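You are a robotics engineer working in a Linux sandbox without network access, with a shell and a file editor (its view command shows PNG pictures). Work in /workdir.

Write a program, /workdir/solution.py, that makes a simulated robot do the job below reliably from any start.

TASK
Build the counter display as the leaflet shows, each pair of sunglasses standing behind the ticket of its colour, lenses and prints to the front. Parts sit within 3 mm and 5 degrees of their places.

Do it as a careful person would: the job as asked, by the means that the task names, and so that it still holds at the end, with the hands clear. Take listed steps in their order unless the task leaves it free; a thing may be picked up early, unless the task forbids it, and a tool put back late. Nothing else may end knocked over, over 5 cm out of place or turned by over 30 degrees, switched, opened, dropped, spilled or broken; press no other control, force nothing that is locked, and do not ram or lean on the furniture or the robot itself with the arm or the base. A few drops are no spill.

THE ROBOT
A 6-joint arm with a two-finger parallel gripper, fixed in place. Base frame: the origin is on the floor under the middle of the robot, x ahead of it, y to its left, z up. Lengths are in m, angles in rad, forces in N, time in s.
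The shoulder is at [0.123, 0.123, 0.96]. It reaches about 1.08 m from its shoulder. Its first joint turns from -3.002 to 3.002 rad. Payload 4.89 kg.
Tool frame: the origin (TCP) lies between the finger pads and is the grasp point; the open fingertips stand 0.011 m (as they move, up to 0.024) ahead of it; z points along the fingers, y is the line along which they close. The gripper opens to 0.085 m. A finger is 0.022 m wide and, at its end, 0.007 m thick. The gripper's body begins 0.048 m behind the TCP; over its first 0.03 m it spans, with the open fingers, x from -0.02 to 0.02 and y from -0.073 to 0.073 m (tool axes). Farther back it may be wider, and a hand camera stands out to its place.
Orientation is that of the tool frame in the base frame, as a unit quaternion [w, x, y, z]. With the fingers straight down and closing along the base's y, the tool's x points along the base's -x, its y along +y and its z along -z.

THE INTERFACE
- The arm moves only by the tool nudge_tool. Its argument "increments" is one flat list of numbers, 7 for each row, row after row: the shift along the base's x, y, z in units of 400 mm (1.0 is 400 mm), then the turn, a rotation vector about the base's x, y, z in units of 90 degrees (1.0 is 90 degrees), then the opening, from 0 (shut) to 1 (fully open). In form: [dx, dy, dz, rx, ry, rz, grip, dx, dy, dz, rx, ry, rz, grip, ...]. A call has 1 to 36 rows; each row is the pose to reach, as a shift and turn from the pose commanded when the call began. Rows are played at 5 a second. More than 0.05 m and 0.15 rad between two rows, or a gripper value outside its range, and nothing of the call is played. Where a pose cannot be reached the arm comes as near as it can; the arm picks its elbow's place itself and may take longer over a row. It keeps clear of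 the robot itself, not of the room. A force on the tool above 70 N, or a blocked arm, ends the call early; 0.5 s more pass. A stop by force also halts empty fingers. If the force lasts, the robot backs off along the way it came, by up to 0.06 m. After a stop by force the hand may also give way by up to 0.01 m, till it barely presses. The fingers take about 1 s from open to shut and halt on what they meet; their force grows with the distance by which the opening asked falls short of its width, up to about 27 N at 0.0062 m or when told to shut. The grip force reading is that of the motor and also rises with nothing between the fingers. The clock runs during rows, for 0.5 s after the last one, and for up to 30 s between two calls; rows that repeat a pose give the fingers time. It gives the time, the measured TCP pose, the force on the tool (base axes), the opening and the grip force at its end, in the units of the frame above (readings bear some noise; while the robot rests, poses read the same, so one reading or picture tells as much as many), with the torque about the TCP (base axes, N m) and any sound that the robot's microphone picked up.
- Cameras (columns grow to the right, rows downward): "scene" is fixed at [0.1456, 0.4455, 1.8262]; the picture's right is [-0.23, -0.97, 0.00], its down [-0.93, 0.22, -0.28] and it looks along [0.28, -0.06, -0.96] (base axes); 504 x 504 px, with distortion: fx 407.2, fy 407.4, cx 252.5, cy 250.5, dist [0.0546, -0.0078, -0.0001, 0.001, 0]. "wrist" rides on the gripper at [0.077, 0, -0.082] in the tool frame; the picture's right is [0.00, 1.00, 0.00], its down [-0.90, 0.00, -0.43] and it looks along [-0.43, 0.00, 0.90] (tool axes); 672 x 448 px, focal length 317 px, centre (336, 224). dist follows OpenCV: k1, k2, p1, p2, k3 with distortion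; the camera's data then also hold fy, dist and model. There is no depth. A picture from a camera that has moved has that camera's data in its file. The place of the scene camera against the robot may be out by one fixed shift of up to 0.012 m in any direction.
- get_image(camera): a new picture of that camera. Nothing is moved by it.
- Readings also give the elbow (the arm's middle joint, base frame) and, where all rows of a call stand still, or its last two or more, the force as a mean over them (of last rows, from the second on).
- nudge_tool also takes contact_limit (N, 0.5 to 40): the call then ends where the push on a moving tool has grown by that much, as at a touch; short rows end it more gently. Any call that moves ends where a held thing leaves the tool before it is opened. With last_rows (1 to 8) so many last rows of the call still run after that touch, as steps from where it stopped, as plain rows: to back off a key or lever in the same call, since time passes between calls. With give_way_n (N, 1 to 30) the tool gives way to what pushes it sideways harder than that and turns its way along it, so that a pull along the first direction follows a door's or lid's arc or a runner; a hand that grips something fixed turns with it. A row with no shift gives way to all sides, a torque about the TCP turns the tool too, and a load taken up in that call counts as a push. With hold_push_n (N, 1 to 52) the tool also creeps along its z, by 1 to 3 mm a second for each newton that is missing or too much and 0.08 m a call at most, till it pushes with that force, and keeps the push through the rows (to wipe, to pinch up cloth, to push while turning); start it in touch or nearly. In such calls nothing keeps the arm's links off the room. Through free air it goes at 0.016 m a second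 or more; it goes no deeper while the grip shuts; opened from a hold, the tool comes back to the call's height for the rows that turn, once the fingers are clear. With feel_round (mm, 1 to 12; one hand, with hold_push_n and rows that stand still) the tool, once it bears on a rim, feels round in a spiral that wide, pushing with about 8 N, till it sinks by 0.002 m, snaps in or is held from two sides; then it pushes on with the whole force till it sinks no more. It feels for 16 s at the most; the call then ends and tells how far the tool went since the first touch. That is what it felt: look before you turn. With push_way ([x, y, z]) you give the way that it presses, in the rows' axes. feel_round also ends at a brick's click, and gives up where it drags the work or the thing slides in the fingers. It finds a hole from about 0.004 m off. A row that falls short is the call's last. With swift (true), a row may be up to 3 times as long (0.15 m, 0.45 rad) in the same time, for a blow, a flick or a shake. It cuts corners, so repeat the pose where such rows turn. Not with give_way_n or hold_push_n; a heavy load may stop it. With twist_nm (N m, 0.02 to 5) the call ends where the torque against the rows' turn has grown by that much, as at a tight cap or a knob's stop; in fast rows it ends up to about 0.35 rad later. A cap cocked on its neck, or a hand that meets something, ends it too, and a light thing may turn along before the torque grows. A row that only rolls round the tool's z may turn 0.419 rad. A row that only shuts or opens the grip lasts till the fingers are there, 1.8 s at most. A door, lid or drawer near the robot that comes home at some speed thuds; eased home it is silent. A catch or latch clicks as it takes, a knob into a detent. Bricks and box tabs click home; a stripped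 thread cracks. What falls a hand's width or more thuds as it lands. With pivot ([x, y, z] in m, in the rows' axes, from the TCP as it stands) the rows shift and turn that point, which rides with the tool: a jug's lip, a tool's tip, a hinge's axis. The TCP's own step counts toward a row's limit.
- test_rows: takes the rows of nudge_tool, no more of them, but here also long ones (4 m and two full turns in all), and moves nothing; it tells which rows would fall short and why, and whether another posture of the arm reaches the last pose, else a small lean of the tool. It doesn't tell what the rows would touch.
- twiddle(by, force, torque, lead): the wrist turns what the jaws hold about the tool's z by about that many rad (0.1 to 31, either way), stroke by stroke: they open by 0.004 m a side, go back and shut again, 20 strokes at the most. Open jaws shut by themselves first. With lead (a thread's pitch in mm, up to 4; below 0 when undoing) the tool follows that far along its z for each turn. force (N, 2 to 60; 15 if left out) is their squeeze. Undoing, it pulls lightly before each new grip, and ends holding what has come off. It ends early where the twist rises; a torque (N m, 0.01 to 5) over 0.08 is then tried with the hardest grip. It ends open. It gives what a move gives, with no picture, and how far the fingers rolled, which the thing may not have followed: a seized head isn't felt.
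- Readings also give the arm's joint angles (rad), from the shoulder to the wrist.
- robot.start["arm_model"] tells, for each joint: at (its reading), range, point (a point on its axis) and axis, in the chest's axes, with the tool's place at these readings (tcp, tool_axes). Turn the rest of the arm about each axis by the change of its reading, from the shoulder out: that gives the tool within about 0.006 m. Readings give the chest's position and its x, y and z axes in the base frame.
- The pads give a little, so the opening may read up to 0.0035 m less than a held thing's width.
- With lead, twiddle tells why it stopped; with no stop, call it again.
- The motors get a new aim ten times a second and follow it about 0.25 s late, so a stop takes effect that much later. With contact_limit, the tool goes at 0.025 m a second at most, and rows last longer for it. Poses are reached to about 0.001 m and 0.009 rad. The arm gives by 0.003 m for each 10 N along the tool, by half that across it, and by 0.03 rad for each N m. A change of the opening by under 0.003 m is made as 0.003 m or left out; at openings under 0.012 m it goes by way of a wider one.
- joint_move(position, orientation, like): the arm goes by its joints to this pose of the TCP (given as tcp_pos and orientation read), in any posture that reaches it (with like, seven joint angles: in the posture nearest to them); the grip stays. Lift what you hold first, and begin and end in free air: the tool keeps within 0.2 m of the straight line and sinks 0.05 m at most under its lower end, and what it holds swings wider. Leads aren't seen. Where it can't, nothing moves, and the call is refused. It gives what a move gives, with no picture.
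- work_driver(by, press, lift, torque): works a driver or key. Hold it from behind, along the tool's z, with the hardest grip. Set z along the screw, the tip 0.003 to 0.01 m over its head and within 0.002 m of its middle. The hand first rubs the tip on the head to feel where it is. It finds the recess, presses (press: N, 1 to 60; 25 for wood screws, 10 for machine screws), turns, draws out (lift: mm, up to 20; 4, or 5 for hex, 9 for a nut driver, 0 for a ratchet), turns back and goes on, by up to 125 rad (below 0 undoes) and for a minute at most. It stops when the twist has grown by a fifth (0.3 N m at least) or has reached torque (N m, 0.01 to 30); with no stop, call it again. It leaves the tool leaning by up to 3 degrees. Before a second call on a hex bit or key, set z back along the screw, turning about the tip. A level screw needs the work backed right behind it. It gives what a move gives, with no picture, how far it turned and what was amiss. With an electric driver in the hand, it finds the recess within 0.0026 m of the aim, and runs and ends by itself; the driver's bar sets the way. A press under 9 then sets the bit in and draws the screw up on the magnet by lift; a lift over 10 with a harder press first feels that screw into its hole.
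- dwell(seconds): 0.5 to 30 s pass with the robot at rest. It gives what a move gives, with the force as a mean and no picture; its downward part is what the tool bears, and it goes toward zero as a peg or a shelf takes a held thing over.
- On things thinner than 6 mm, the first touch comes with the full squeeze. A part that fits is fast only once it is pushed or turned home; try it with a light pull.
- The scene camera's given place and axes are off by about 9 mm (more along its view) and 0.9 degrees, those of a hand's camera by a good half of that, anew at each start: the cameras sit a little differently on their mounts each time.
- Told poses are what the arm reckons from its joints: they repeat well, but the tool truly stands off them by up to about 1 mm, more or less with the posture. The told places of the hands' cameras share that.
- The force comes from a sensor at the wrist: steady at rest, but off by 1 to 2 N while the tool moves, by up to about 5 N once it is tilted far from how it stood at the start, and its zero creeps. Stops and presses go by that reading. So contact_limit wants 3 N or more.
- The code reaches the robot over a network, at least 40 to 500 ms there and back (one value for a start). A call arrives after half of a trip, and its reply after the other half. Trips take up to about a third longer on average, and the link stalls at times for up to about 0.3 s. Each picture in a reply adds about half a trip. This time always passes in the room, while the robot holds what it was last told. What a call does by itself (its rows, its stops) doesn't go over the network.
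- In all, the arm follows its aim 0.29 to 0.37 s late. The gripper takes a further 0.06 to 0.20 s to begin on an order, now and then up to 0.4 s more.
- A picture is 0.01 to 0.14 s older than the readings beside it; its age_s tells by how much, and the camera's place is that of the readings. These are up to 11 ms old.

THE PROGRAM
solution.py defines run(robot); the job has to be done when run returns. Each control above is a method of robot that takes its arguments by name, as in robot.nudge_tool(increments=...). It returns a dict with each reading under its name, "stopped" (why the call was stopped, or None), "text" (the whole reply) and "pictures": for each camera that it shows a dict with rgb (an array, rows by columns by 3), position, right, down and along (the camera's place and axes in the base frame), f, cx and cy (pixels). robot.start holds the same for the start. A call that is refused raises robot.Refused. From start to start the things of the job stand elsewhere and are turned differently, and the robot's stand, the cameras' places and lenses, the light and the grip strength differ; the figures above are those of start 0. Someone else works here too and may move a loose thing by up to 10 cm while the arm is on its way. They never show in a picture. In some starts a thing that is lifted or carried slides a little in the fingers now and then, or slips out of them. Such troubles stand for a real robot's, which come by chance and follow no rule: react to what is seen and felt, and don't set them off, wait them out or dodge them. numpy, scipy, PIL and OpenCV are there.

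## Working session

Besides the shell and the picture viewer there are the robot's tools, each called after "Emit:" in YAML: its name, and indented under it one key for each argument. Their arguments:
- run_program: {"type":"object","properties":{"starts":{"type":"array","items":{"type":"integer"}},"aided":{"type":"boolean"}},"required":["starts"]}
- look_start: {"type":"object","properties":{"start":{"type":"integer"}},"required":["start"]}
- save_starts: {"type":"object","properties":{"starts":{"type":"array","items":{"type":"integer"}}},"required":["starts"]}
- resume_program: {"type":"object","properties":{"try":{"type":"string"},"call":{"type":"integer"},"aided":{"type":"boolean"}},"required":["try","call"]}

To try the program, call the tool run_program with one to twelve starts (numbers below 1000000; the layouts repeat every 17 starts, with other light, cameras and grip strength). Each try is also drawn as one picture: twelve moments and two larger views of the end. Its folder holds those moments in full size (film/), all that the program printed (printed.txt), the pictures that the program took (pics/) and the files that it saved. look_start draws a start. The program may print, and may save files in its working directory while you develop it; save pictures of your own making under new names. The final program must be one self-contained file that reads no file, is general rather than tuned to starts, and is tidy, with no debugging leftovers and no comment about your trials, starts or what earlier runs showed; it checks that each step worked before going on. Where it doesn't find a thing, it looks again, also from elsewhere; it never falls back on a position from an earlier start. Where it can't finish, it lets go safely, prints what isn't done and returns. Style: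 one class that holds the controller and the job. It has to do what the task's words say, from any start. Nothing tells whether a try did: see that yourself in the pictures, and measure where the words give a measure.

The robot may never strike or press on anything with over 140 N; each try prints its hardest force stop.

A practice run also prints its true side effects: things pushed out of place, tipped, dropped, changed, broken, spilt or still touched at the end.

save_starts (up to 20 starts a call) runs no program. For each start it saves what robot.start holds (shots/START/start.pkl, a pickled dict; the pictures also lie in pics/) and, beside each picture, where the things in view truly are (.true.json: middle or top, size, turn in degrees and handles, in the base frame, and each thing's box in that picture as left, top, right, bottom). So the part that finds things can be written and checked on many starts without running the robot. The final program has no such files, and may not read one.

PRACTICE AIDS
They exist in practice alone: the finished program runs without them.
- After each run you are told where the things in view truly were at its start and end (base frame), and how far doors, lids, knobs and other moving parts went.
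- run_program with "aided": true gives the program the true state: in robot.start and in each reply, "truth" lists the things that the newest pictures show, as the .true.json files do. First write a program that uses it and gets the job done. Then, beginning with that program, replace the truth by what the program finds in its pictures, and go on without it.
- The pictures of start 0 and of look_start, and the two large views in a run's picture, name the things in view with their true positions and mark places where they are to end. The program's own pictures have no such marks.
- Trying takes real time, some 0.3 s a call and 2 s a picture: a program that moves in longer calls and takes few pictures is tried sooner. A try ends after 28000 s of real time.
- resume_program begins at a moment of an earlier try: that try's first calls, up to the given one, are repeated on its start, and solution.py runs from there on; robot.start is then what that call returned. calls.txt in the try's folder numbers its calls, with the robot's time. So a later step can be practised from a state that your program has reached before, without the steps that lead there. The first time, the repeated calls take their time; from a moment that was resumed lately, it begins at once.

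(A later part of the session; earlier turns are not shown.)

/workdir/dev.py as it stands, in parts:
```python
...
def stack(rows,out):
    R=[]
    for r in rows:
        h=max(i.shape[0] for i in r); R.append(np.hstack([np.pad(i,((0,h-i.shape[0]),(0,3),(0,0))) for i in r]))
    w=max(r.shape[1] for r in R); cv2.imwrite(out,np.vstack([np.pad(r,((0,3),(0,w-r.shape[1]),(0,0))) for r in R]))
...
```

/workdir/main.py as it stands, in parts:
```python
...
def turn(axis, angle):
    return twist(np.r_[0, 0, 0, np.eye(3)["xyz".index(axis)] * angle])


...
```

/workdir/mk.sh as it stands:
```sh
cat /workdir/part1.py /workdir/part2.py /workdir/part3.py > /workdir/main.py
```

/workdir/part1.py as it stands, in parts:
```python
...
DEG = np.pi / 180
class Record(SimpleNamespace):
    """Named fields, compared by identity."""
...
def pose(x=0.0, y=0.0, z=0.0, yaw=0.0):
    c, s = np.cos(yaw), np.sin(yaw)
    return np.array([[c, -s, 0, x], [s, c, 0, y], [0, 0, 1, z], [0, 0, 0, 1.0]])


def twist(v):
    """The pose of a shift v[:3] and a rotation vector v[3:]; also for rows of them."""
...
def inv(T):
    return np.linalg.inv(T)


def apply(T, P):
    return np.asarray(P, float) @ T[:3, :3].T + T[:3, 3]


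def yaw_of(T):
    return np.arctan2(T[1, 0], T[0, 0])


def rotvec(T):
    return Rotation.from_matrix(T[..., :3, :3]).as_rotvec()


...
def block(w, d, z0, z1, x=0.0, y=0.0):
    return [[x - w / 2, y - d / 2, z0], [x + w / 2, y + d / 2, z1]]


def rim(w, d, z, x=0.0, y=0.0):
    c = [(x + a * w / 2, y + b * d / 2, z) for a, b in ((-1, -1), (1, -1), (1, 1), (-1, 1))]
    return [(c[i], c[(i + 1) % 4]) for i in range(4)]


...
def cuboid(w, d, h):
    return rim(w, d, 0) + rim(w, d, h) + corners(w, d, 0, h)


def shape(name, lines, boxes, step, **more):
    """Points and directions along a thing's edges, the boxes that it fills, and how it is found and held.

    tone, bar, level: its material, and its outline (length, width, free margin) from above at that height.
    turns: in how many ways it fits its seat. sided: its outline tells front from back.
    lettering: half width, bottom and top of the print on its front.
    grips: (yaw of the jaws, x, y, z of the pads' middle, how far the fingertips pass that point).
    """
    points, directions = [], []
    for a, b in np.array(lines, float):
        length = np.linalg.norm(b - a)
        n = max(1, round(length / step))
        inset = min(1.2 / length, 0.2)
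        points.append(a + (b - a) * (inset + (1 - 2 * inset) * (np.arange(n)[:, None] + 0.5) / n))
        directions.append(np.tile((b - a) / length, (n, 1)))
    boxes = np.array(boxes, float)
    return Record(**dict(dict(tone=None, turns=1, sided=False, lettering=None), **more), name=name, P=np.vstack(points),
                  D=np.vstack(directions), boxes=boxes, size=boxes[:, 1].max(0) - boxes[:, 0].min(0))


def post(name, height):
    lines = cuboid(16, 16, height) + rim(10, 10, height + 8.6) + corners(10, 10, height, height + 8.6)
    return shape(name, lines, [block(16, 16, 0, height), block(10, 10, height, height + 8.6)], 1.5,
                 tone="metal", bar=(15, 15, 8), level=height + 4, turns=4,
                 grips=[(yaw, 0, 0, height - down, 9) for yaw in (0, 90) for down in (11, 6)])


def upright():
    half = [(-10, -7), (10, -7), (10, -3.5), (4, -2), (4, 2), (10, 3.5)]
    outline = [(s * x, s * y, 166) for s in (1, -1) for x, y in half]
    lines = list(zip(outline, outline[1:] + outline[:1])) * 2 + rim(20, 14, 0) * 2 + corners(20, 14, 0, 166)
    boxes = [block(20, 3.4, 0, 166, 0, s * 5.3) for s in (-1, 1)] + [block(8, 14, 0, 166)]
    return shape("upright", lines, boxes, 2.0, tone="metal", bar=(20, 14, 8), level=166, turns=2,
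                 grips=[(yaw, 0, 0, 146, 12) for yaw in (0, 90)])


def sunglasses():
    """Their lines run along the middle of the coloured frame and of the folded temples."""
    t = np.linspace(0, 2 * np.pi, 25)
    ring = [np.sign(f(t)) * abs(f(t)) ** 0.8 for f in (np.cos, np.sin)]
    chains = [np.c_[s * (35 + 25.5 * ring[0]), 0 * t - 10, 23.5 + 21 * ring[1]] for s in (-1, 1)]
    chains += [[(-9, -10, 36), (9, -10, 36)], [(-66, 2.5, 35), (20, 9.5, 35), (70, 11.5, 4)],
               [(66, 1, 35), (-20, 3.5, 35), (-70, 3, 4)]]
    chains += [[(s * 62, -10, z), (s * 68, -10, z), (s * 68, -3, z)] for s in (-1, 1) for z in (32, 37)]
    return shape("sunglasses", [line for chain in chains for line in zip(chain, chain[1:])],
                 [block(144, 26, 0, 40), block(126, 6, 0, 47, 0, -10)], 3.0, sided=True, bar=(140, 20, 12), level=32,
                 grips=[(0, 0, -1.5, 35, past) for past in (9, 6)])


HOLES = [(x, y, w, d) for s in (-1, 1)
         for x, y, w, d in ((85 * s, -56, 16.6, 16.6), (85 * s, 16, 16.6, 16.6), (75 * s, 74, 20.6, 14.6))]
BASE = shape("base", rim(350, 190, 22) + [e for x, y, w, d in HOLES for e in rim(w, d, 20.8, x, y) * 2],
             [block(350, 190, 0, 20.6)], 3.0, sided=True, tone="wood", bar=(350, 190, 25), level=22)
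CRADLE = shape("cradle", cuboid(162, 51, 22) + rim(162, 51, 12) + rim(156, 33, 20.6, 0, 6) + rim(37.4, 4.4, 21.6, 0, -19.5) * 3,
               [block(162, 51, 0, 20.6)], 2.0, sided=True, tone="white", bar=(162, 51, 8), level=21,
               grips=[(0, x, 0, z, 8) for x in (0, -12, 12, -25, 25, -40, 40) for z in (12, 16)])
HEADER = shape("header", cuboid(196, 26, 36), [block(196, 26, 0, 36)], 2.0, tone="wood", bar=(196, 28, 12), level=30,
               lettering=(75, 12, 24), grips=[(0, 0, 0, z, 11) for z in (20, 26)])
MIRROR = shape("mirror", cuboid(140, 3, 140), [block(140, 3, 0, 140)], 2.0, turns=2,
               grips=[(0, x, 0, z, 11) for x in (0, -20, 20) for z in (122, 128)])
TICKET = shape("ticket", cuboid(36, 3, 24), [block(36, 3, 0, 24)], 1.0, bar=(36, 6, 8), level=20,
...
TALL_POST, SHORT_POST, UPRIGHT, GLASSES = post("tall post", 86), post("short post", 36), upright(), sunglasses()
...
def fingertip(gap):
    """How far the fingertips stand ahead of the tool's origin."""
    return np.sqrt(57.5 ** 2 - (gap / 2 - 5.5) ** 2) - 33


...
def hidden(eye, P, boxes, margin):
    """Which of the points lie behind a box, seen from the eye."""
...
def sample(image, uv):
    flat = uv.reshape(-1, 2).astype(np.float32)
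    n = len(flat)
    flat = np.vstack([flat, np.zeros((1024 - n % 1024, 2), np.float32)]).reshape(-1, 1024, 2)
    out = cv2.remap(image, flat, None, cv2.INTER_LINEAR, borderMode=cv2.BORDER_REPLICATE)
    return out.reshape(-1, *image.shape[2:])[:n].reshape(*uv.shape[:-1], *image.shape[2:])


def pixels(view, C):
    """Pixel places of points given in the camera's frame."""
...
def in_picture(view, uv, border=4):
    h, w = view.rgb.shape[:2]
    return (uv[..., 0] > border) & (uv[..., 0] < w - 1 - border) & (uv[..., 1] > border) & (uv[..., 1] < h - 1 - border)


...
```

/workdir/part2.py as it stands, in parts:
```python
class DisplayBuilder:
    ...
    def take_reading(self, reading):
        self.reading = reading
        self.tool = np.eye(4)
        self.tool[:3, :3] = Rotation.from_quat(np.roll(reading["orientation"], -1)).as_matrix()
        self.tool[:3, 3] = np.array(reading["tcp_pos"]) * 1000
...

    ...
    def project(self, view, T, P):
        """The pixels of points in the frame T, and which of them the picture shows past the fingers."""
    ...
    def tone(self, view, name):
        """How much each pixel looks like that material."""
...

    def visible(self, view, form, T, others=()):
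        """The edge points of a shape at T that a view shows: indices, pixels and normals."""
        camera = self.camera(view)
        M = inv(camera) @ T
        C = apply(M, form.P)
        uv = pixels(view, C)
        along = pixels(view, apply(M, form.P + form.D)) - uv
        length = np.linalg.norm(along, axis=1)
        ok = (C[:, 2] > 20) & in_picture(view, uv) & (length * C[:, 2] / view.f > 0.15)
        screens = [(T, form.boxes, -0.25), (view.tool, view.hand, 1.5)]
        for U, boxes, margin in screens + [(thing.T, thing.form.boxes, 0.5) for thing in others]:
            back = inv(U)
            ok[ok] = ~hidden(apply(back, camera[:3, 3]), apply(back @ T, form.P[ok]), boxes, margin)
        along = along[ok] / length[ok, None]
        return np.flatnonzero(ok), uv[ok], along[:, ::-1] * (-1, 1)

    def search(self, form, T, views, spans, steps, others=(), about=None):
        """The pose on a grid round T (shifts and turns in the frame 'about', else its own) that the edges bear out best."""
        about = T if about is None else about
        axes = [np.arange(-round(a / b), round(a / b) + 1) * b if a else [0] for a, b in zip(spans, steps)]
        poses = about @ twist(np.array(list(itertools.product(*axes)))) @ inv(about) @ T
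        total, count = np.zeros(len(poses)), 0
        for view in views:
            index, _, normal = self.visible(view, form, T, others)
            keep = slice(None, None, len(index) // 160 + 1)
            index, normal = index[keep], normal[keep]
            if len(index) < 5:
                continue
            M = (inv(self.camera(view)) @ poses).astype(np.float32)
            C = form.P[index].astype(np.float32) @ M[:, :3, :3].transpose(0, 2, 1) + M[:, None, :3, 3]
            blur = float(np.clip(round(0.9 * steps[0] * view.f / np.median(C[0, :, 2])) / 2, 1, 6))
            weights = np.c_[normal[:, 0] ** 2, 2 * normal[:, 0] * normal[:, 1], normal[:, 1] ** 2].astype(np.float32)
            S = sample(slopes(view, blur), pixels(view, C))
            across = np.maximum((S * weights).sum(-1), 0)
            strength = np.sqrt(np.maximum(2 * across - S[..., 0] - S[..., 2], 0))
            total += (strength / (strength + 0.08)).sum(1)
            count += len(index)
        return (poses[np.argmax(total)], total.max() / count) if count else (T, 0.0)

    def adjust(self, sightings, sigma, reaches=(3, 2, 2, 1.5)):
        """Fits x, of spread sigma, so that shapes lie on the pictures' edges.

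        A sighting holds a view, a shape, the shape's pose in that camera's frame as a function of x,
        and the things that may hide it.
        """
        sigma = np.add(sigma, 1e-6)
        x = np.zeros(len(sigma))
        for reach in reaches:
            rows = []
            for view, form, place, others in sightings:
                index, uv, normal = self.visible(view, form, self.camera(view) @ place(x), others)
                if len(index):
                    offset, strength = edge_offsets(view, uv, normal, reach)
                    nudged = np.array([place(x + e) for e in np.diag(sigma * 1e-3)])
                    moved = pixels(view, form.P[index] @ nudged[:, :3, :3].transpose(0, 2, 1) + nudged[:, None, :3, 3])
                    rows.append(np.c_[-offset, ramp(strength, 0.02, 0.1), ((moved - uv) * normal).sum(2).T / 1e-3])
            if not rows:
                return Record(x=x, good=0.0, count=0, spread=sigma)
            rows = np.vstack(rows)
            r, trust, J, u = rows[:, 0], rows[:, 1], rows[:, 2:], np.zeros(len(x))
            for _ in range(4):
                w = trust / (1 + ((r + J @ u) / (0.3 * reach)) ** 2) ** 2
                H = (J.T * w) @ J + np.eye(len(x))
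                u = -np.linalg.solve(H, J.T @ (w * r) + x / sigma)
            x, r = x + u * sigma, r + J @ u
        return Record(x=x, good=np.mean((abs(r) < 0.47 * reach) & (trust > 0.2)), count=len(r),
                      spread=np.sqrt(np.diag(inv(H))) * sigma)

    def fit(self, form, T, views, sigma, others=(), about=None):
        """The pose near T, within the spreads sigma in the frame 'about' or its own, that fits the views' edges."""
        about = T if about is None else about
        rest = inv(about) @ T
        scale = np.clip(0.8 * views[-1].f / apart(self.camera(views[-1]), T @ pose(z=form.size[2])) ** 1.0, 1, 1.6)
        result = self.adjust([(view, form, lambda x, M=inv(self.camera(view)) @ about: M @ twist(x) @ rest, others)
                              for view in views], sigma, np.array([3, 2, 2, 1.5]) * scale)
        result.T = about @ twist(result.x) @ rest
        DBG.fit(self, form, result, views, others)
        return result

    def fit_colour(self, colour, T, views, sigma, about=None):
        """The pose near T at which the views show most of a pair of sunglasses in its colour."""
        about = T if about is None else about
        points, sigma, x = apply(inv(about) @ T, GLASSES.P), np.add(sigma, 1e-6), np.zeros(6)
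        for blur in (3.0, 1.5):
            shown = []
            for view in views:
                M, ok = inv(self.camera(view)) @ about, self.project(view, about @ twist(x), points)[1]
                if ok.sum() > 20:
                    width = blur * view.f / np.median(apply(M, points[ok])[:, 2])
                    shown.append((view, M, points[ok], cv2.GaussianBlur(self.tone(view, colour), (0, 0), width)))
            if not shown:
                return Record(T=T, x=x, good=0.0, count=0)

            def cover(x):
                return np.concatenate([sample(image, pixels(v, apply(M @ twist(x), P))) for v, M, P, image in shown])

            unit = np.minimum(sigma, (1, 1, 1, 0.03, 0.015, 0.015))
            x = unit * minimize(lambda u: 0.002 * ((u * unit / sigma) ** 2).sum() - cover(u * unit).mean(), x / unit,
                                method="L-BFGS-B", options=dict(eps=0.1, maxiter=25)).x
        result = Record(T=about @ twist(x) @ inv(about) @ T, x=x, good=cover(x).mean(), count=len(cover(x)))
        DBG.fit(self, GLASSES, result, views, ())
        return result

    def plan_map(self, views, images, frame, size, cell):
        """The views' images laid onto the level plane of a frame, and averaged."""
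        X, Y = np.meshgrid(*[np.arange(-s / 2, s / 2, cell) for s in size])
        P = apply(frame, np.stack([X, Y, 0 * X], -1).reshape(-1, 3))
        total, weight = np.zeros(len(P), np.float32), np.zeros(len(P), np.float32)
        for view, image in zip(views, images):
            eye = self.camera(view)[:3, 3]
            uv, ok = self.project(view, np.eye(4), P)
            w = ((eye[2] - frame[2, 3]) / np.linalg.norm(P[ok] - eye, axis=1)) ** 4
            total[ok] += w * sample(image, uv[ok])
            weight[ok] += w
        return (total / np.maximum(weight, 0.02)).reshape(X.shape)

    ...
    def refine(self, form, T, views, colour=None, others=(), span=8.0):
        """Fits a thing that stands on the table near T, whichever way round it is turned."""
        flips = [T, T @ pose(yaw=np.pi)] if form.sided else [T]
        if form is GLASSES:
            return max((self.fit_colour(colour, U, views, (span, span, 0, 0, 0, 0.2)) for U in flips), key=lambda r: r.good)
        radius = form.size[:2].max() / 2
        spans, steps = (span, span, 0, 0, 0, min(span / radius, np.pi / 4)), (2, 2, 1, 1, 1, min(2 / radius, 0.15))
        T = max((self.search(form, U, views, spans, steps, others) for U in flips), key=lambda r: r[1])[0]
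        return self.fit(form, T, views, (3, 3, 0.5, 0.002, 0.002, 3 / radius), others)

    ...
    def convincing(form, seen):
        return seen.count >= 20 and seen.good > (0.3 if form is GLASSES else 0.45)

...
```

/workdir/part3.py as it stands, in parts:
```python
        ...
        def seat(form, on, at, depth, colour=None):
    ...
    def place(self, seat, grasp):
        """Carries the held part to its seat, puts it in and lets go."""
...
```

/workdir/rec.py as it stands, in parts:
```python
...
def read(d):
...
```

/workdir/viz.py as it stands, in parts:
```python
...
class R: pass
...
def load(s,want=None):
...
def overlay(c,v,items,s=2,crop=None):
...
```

View /workdir/v/a.png

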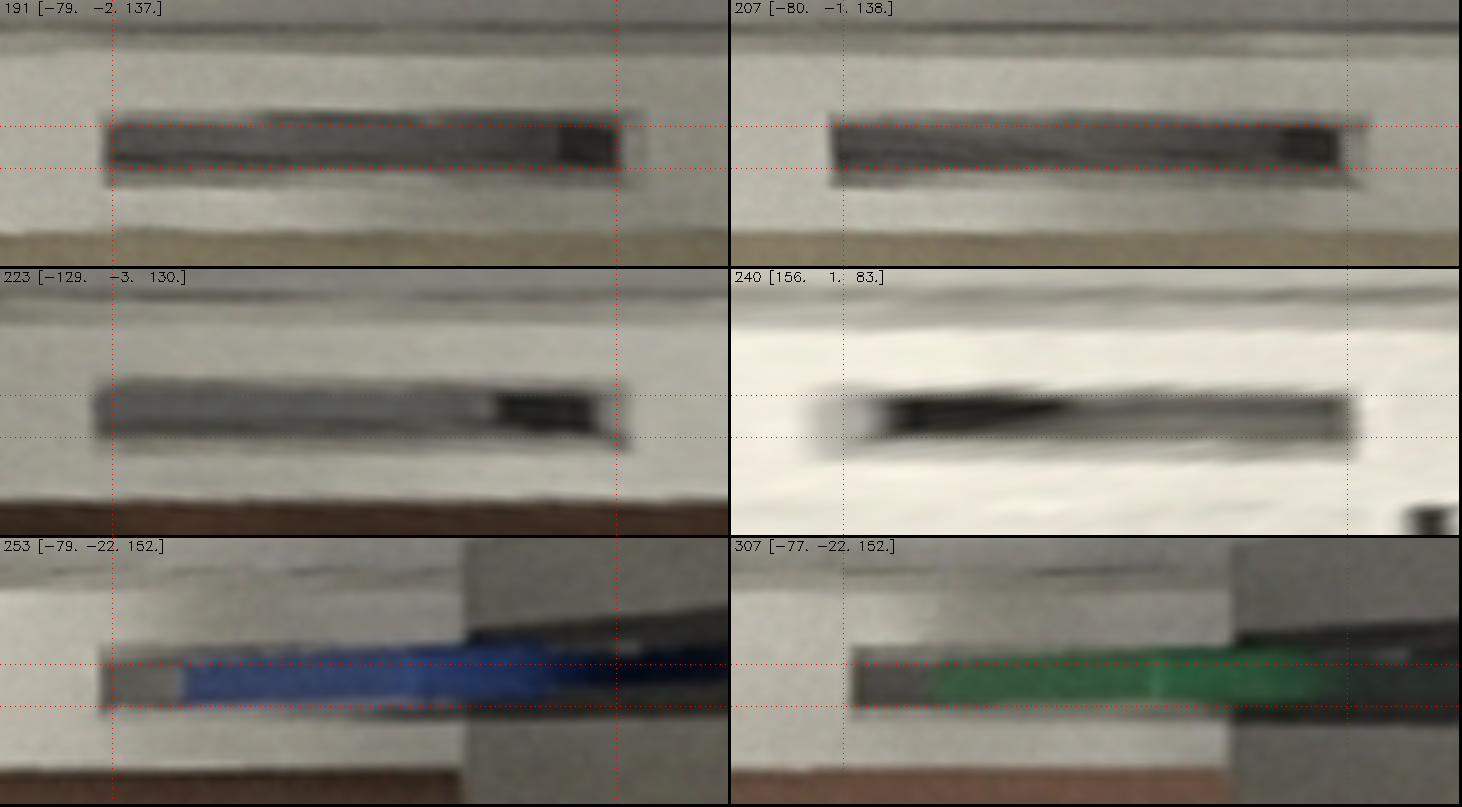

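```bash
cd /workdir; cp part1.py p1_v2.py; cp part2.py p2_v2.py; cp part3.py p3_v2.py; python3 - <<'E'
s=open('part1.py').read()
a=s.index("def shape(name");b=s.index("def post(name")
s=s[:a]+'''def shape(name, lines, boxes, step, **more):
    """Points, directions and radii along a thing's edges and round bars, the boxes that it fills, and how it is handled.

    tone, bar, level: its material, and its outline (length, width, free margin) from above at that height.
    turns: in how many ways it fits its seat. sided: its outline tells front from back.
    lettering: half width, bottom and top of the print on its front.
    grips: (yaw of the jaws, x, y, z of the pads' middle, how far the fingertips pass that point).
    """
    points, directions = [], []
    for line in lines:
        a, b = (np.r_[end, 0.0][:4] for end in line)
        length = np.linalg.norm((b - a)[:3])
        n = max(1, round(length / step))
        inset = 0 if a[3] else min(1.2 / length, 0.2)
        points.append(a + (b - a) * (inset + (1 - 2 * inset) * (np.arange(n)[:, None] + 0.5) / n))
        directions.append(np.tile((b - a)[:3] / length, (n, 1)))
    points, boxes = np.vstack(points), np.array(boxes, float)
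    return Record(**dict(dict(tone=None, turns=1, sided=False, lettering=None, screens=boxes), **more), name=name, boxes=boxes,
                  P=points[:, :3], R=points[:, 3], D=np.vstack(directions), size=boxes[:, 1].max(0) - boxes[:, 0].min(0))


def outline(form, eye):
    """Points and directions along a shape's edges; those of its round bars depend on the eye's place."""
    if not form.R.any():
        return form.P, form.D
    rays = form.P - eye
    across = np.cross(form.D, rays)
    across *= (form.R / np.linalg.norm(across, axis=1))[:, None]
    P = np.vstack([rays + across, rays - across])
    passing = (rays ** 2).sum(1) - (P @ rays.T) ** 2 / (P ** 2).sum(1)[:, None]
    free = (passing > np.maximum(form.R - 0.4, 0) ** 2 - 1e-3).all(1)
    return P[free] + eye, np.vstack([form.D, form.D])[free]


def mouth(*rims):
    """The rims of holes, as a shape that hides nothing."""
    return shape("mouth", [line for lines in rims for line in lines], [block(1, 1, -2, -1)], 0.8)


'''+s[b:]
a=s.index("def sunglasses");b=s.index("HOLES =")
s=s[:a]+'''def sunglasses():
    lens = [(7.8, 34, 3.2), (13.2, 42, 3.1), (23.5, 44.4, 3.1), (46.3, 44.6, 3.1), (57, 42, 3), (60.4, 32.6, 3.1), (59.4, 20, 2.9),
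            (55.6, 8.5, 2.3), (47, 3, 2.1), (35, 2, 2), (24.5, 3, 2.1), (15.6, 10, 2.4), (11, 20, 2.4), (7.8, 34, 3.2)]
    brow = [(12, 37.2, 3.3), (22, 40.5, 3.3), (35, 41.2, 3.3), (48, 40.3, 3.3), (57, 37.3, 3.3)]
    bridge = [(0, 33, 2.1), (8, 31.3, 2.1)]
    temples = [[(-64, 1.8, 33.5), (25, 10.1, 33.5), (43.6, 10.7, 26.5), (57.7, 11.2, 16), (69.7, 11.3, 5.5)],
               [(64, 1.8, 33.5), (-25, 3, 33.5), (-45, 2.6, 27.5), (-57.3, 2.4, 16), (-69.8, 2, 5.5)]]
    chains = [[(s * x, -10.2, z, r) for x, z, r in chain] for s in (-1, 1) for chain in (lens, brow, bridge)]
    chains += [[(*point, 1.8) for point in temple] for temple in temples]
    ends = [(w, d, h, s * x, y, z) for s in (-1, 1)
            for w, d, h, x, y, z in ((7.8, 11.7, 10, 66.2, -7, 29.9), (5, 4.5, 5, 66.5, 1.1, 33.5))]
    lines = [line for chain in chains for line in zip(chain, chain[1:])]
    lines += [np.add(line, end[3:]) for end in ends for line in cuboid(*end[:3])]
    screens = [block(w, d, z, z + h, x, y) for w, d, h, x, y, z in ends] + [block(38, 1, 9, 38, s * 35, -10.2) for s in (-1, 1)]
    return shape("sunglasses", lines, [block(144, 26, 0, 40), block(126, 6, 0, 47, 0, -10)], 2.0, screens=np.array(screens),
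                 sided=True, bar=(140, 20, 12), level=32,
                 grips=[(0, x, 0.04 * x - 1.25, 35, past) for x in (0, -12, 12, -24, 24) for past in (9, 6)])


'''+s[b:]
s=s.replace("rim(37.4, 4.4, 21.6, 0, -19.5) * 3","SLOT * 3").replace("CRADLE = shape(","SLOT = rim(36.6, 3.6, 21.2, 0, -19.5)\nCRADLE = shape(")
s=s.replace('cuboid(140, 3, 140), [block(140, 3, 0, 140)]','cuboid(140, 3, 138), [block(140, 3, 0, 138)]').replace("for z in (122, 128)","for z in (120, 126)")
open('part1.py','w').write(s)

s=open('part2.py').read()
a=s.index("    def visible(self");b=s.index("    def search(self")
s=s[:a]+'''    def visible(self, view, form, T, others=()):
        """The edge points of a shape at T that a view shows, with their pixels and normals."""
        camera = self.camera(view)
        M = inv(camera) @ T
        P, D = outline(form, inv(M)[:3, 3])
        C = apply(M, P)
        uv = pixels(view, C)
        along = pixels(view, apply(M, P + D)) - uv
        length = np.linalg.norm(along, axis=1)
        ok = (C[:, 2] > 20) & in_picture(view, uv) & (length * C[:, 2] / view.f > 0.15)
        screens = [(T, form.screens, -0.25), (view.tool, view.hand, 1.5)]
        for U, boxes, margin in screens + [(thing.T, thing.form.boxes, 0.5) for thing in others]:
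            back = inv(U)
            ok[ok] = ~hidden(apply(back, camera[:3, 3]), apply(back @ T, P[ok]), boxes, margin)
        along = along[ok] / length[ok, None]
        return P[ok], uv[ok], along[:, ::-1] * (-1, 1)

'''+s[b:]
s=s.replace('''            index, _, normal = self.visible(view, form, T, others)
            keep = slice(None, None, len(index) // 160 + 1)
            index, normal = index[keep], normal[keep]
            if len(index) < 5:''','''            P, _, normal = self.visible(view, form, T, others)
            P, normal = (a[::len(a) // 160 + 1] for a in (P, normal))
            if len(P) < 5:''').replace("C = form.P[index].astype(np.float32) @","C = P.astype(np.float32) @").replace("count += len(index)","count += len(P)")
s=s.replace('''                index, uv, normal = self.visible(view, form, self.camera(view) @ place(x), others)
                if len(index):''','''                P, uv, normal = self.visible(view, form, self.camera(view) @ place(x), others)
                if len(P):''').replace("pixels(view, form.P[index] @ nudged","pixels(view, P @ nudged")
s=s.replace("T @ pose(z=form.size[2])) ** 1.0, 1, 1.6)","T @ pose(z=form.size[2])), 1, 1.6)")
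a=s.index("    def fit_colour(self");b=s.index("    def plan_map(self")
s=s[:a]+'''    def fit_colour(self, colour, T, views, span):
        """The pose near T on the table at which the views show most of a pair of sunglasses in its colour."""
        points, x = GLASSES.P[GLASSES.R > 0], np.zeros(3)

        def at(x):
            return pose(x[0], x[1], 0, x[2] / 60) @ pose(yaw=yaw_of(T), z=T[2, 3]) @ tumble

        tumble, spot = inv(pose(*T[:3, 3], yaw_of(T))) @ T, pose(*T[:2, 3])
        for blur in (3.0, 1.5):
            shown = []
            for view in views:
                M, ok = inv(self.camera(view)) @ spot, self.project(view, spot @ at(x), points)[1]
                if ok.sum() > 20:
                    width = blur * view.f / np.median(apply(M @ at(x), points[ok])[:, 2])
                    shown.append((view, M, points[ok], cv2.GaussianBlur(self.tone(view, colour), (0, 0), width)))
            if not shown:
                return T, 0.0

            def cover(x):
                return np.concatenate([sample(image, pixels(v, apply(M @ at(x), P))) for v, M, P, image in shown]).mean()

            x = minimize(lambda x: 0.002 * x @ x / span ** 2 - cover(x), x, method="L-BFGS-B", options=dict(eps=0.1, maxiter=25)).x
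        return spot @ at(x), cover(x)

'''+s[b:]
s=s.replace('''        if form is GLASSES:
            return max((self.fit_colour(colour, U, views, (span, span, 0, 0, 0, 0.2)) for U in flips), key=lambda r: r.good)
''','''        if form is GLASSES:
            flips = [U for U, cover in (self.fit_colour(colour, U, views, span) for U in flips) if cover > 0.25]
            if not flips:
                return Record(T=T, good=0.0, count=0)
            span = 4.0
''')
s=s.replace("seen.good > (0.3 if form is GLASSES else 0.45)","seen.good > (0.38 if form is GLASSES else 0.45)")
open('part2.py','w').write(s)
E
sh mk.sh; sed -i 's/uv=c.visible(v,m,T,others)\[1\] if m is not GLASSES.*/uv=c.visible(v,m,T,others)[1]/' viz.py
cat > g5.py <<'E'
from viz import *
from truth import truth
import time
S=pickle.load(open('g_S.pkl','rb'))
c,V,F,L=load('runs/007_start23',{s['n'] for s in S}|{321,323,364})
rng=np.random.default_rng(0)
for s in S[::2]:
    v=V[s['n']];T=c.camera(v)@s['M'];t=time.time()
    r=c.refine(GLASSES,T@pose(*rng.uniform(-6,6,2),0,rng.uniform(-.1,.1)+np.pi*rng.integers(2)),[v],s['col'])
    D=inv(T)@r.T;print(s['col'],s['n'],inv(s['M'])[:3,3].round(),'%.2f'%r.good,r.count,D[:3,3],np.degrees(yaw_of(D)).round(1),'%.1fs'%(time.time()-t))
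T=c.refine(GLASSES,pose(779,276,740,-53*DEG),[V[316]],'blue').T
tool=[r for n,k,r in L[:320] if 'tcp_pos' in r][-1];c.take_reading(tool);grip=inv(c.tool)@T;print(grip[:3,3])
for n in (321,323):
    v=V[n];pads=v.tool@pose(z=fingertip(24)-9)
    for d in ((0,0,0,0,0,0),(4,0,-3,0,.08,0),(-5,0,4,0,-.1,0)):
        U,sc=c.search(GLASSES,pads@twist(d)@inv(pads)@v.tool@grip,[v],(8,0,8,0,.2,0),(1,1,1,1,1/72,1),(),pads)
        r=c.fit(GLASSES,U,[v],(1.5,.5,1,.003,.015,.003),(),pads);D=inv(v.tool@grip)@r.T
        print(n,'%.2f %.2f'%(sc,r.good),r.count,apply(D,(0,0,35))-(0,0,35),np.degrees(rotvec(D)))
E
python3 g5.py
```

```text
blue 31 [  29. -157.  418.] 0.69 654 [ 0.12 -0.1  -0.02] 0.1 0.1s
blue 54 [ 86.  56. 344.] 0.77 636 [0.09 0.6  0.31] -0.1 0.2s
blue 123 [120.  -5. 301.] 0.86 780 [-0.27  0.1  -0.28] 0.3 0.2s
blue 314 [ -5. -20. 261.] 0.73 758 [-0.08  0.43 -0.05] 0.3 0.2s
yellow 5 [-268. -103.  350.] 0.61 270 [0.43 0.23 0.02] 0.2 0.2s
yellow 107 [ 160. -146.  301.] 0.53 437 [ 0.19 -1.18 -0.04] 1.0 0.1s
yellow 132 [-203. -167.  190.] 0.48 253 [-0.24  3.12  0.06] 3.6 0.2s
yellow 155 [ -75. -195.  260.] 0.65 552 [ 0.37 -0.34  0.08] 0.4 0.2s
yellow 316 [-49. -88. 171.] 0.65 592 [ 0.46 -0.13 -0.05] 0.4 0.2s
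yellow 366 [ -6. -20. 262.] 0.88 759 [ 0.25  0.09 -0.  ] 0.5 0.2s
pink 31 [-39. -58. 418.] 0.67 640 [ 0.23  0.94 -0.05] -0.1 0.1s
pink 107 [ -78. -198.  301.] 0.64 471 [ 0.34 -0.13  0.16] -0.0 0.2s
pink 139 [-79. -44. 260.] 0.68 628 [ 0.99  0.49 -0.2 ] 0.1 0.2s
pink 146 [-32.  -3. 156.] 0.81 365 [ 0.17  0.29 -0.23] 0.3 0.3s
pink 157 [100.  23. 169.] 0.72 465 [ 0.48 -0.14  0.58] 0.5 0.2s
pink 244 [ 90. 226. 169.] 0.47 404 [0.8  1.71 0.24] -1.0 0.2s
pink 314 [  57. -162.  261.] 0.66 560 [ 0.31 -0.5   0.43] 0.1 0.1s
green 35 [ 90. 130. 417.] 0.66 658 [-0.14  0.07  0.07] -0.2 0.2s
green 39 [127. 185. 297.] 0.58 506 [ 0.09 -2.92 -0.03] -1.9 0.2s
green 107 [128.  -8. 301.] 0.80 440 [0.05 0.72 0.1 ] -1.2 0.1s
green 139 [  32. -128.  260.] 0.75 586 [-0.13 -0.1   0.1 ] -0.2 0.2s
green 146 [ -31. -131.  156.] 0.65 369 [ 0.1  -0.51  0.46] -0.5 0.2s
green 244 [-270. -232.  169.] 0.59 390 [ 0.37 -0.05  0.26] -0.0 0.1s
green 316 [-71.  79. 171.] 0.57 406 [ 0.24 -1.57 -0.01] -1.5 0.1s
green 366 [-19. 140. 262.] 0.60 513 [ 0.12 -0.07  0.17] -0.1 0.2s
[-0.03  1.05 52.81]
321 0.57 0.75 415 [ 0.69  0.35 -2.43] [ 0.11 -4.93 -0.13]
321 0.60 0.76 406 [ 0.59  0.37 -1.18] [ 0.12 -4.79 -0.12]
321 0.59 0.77 408 [ 0.63  0.36 -1.76] [ 0.11 -4.18 -0.12]
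323 0.56 0.74 350 [8.61 0.4  4.86] [  0.04 -10.07  -0.08]
323 0.58 0.84 408 [ 0.56  0.34 -0.5 ] [ 0.12 -4.13 -0.3 ]
323 0.59 0.72 347 [9.18 0.25 1.47] [ 0.08 -9.27  0.04]
```

```bash
cd /workdir; cat > g6.py <<'E'
from viz import *
c,V,F,L=load('runs/007_start23',{316,321,323,364})
T=c.refine(GLASSES,pose(779,276,740,-53*DEG),[V[316]],'blue').T
tool=[r for n,k,r in L[:320] if 'tcp_pos' in r][-1];c.take_reading(tool);grip=inv(c.tool)@T
ims=[overlay(c,V[316],[(GLASSES,T,())],2.6,25)]
for n in (321,323):
    v=V[n];pads=v.tool@pose(z=fingertip(24)-9)
    r=c.fit(GLASSES,v.tool@grip,[v],(1.5,.5,1,.003,.015,.003),(),pads);D=inv(v.tool@grip)@r.T
    print(n,r.good,apply(D,(0,0,35))-(0,0,35),np.degrees(rotvec(D)),c.search(GLASSES,v.tool@grip,[v],(1,0,1,0,.014,0),(1,1,1,1,1/72,1),(),pads)[1])
    ims.append(overlay(c,v,[(GLASSES,v.tool@grip,())],2.6,25))
    ims.append(overlay(c,v,[(GLASSES,v.tool@grip@pose(.6,.35,35-1.5)@turn('y',-4.5*DEG)@pose(z=-35),())],2.6,25))
stack([ims],'v/a.png')
E
python3 g6.py
```

```text
321 0.8416075650118203 [ 0.63  0.47 -0.08] [ 0.11 -0.77 -0.34] 0.5930982630887478
323 0.8 [ 0.17  0.42 -0.79] [ 0.01 -1.12 -0.28] 0.559740464464366
```

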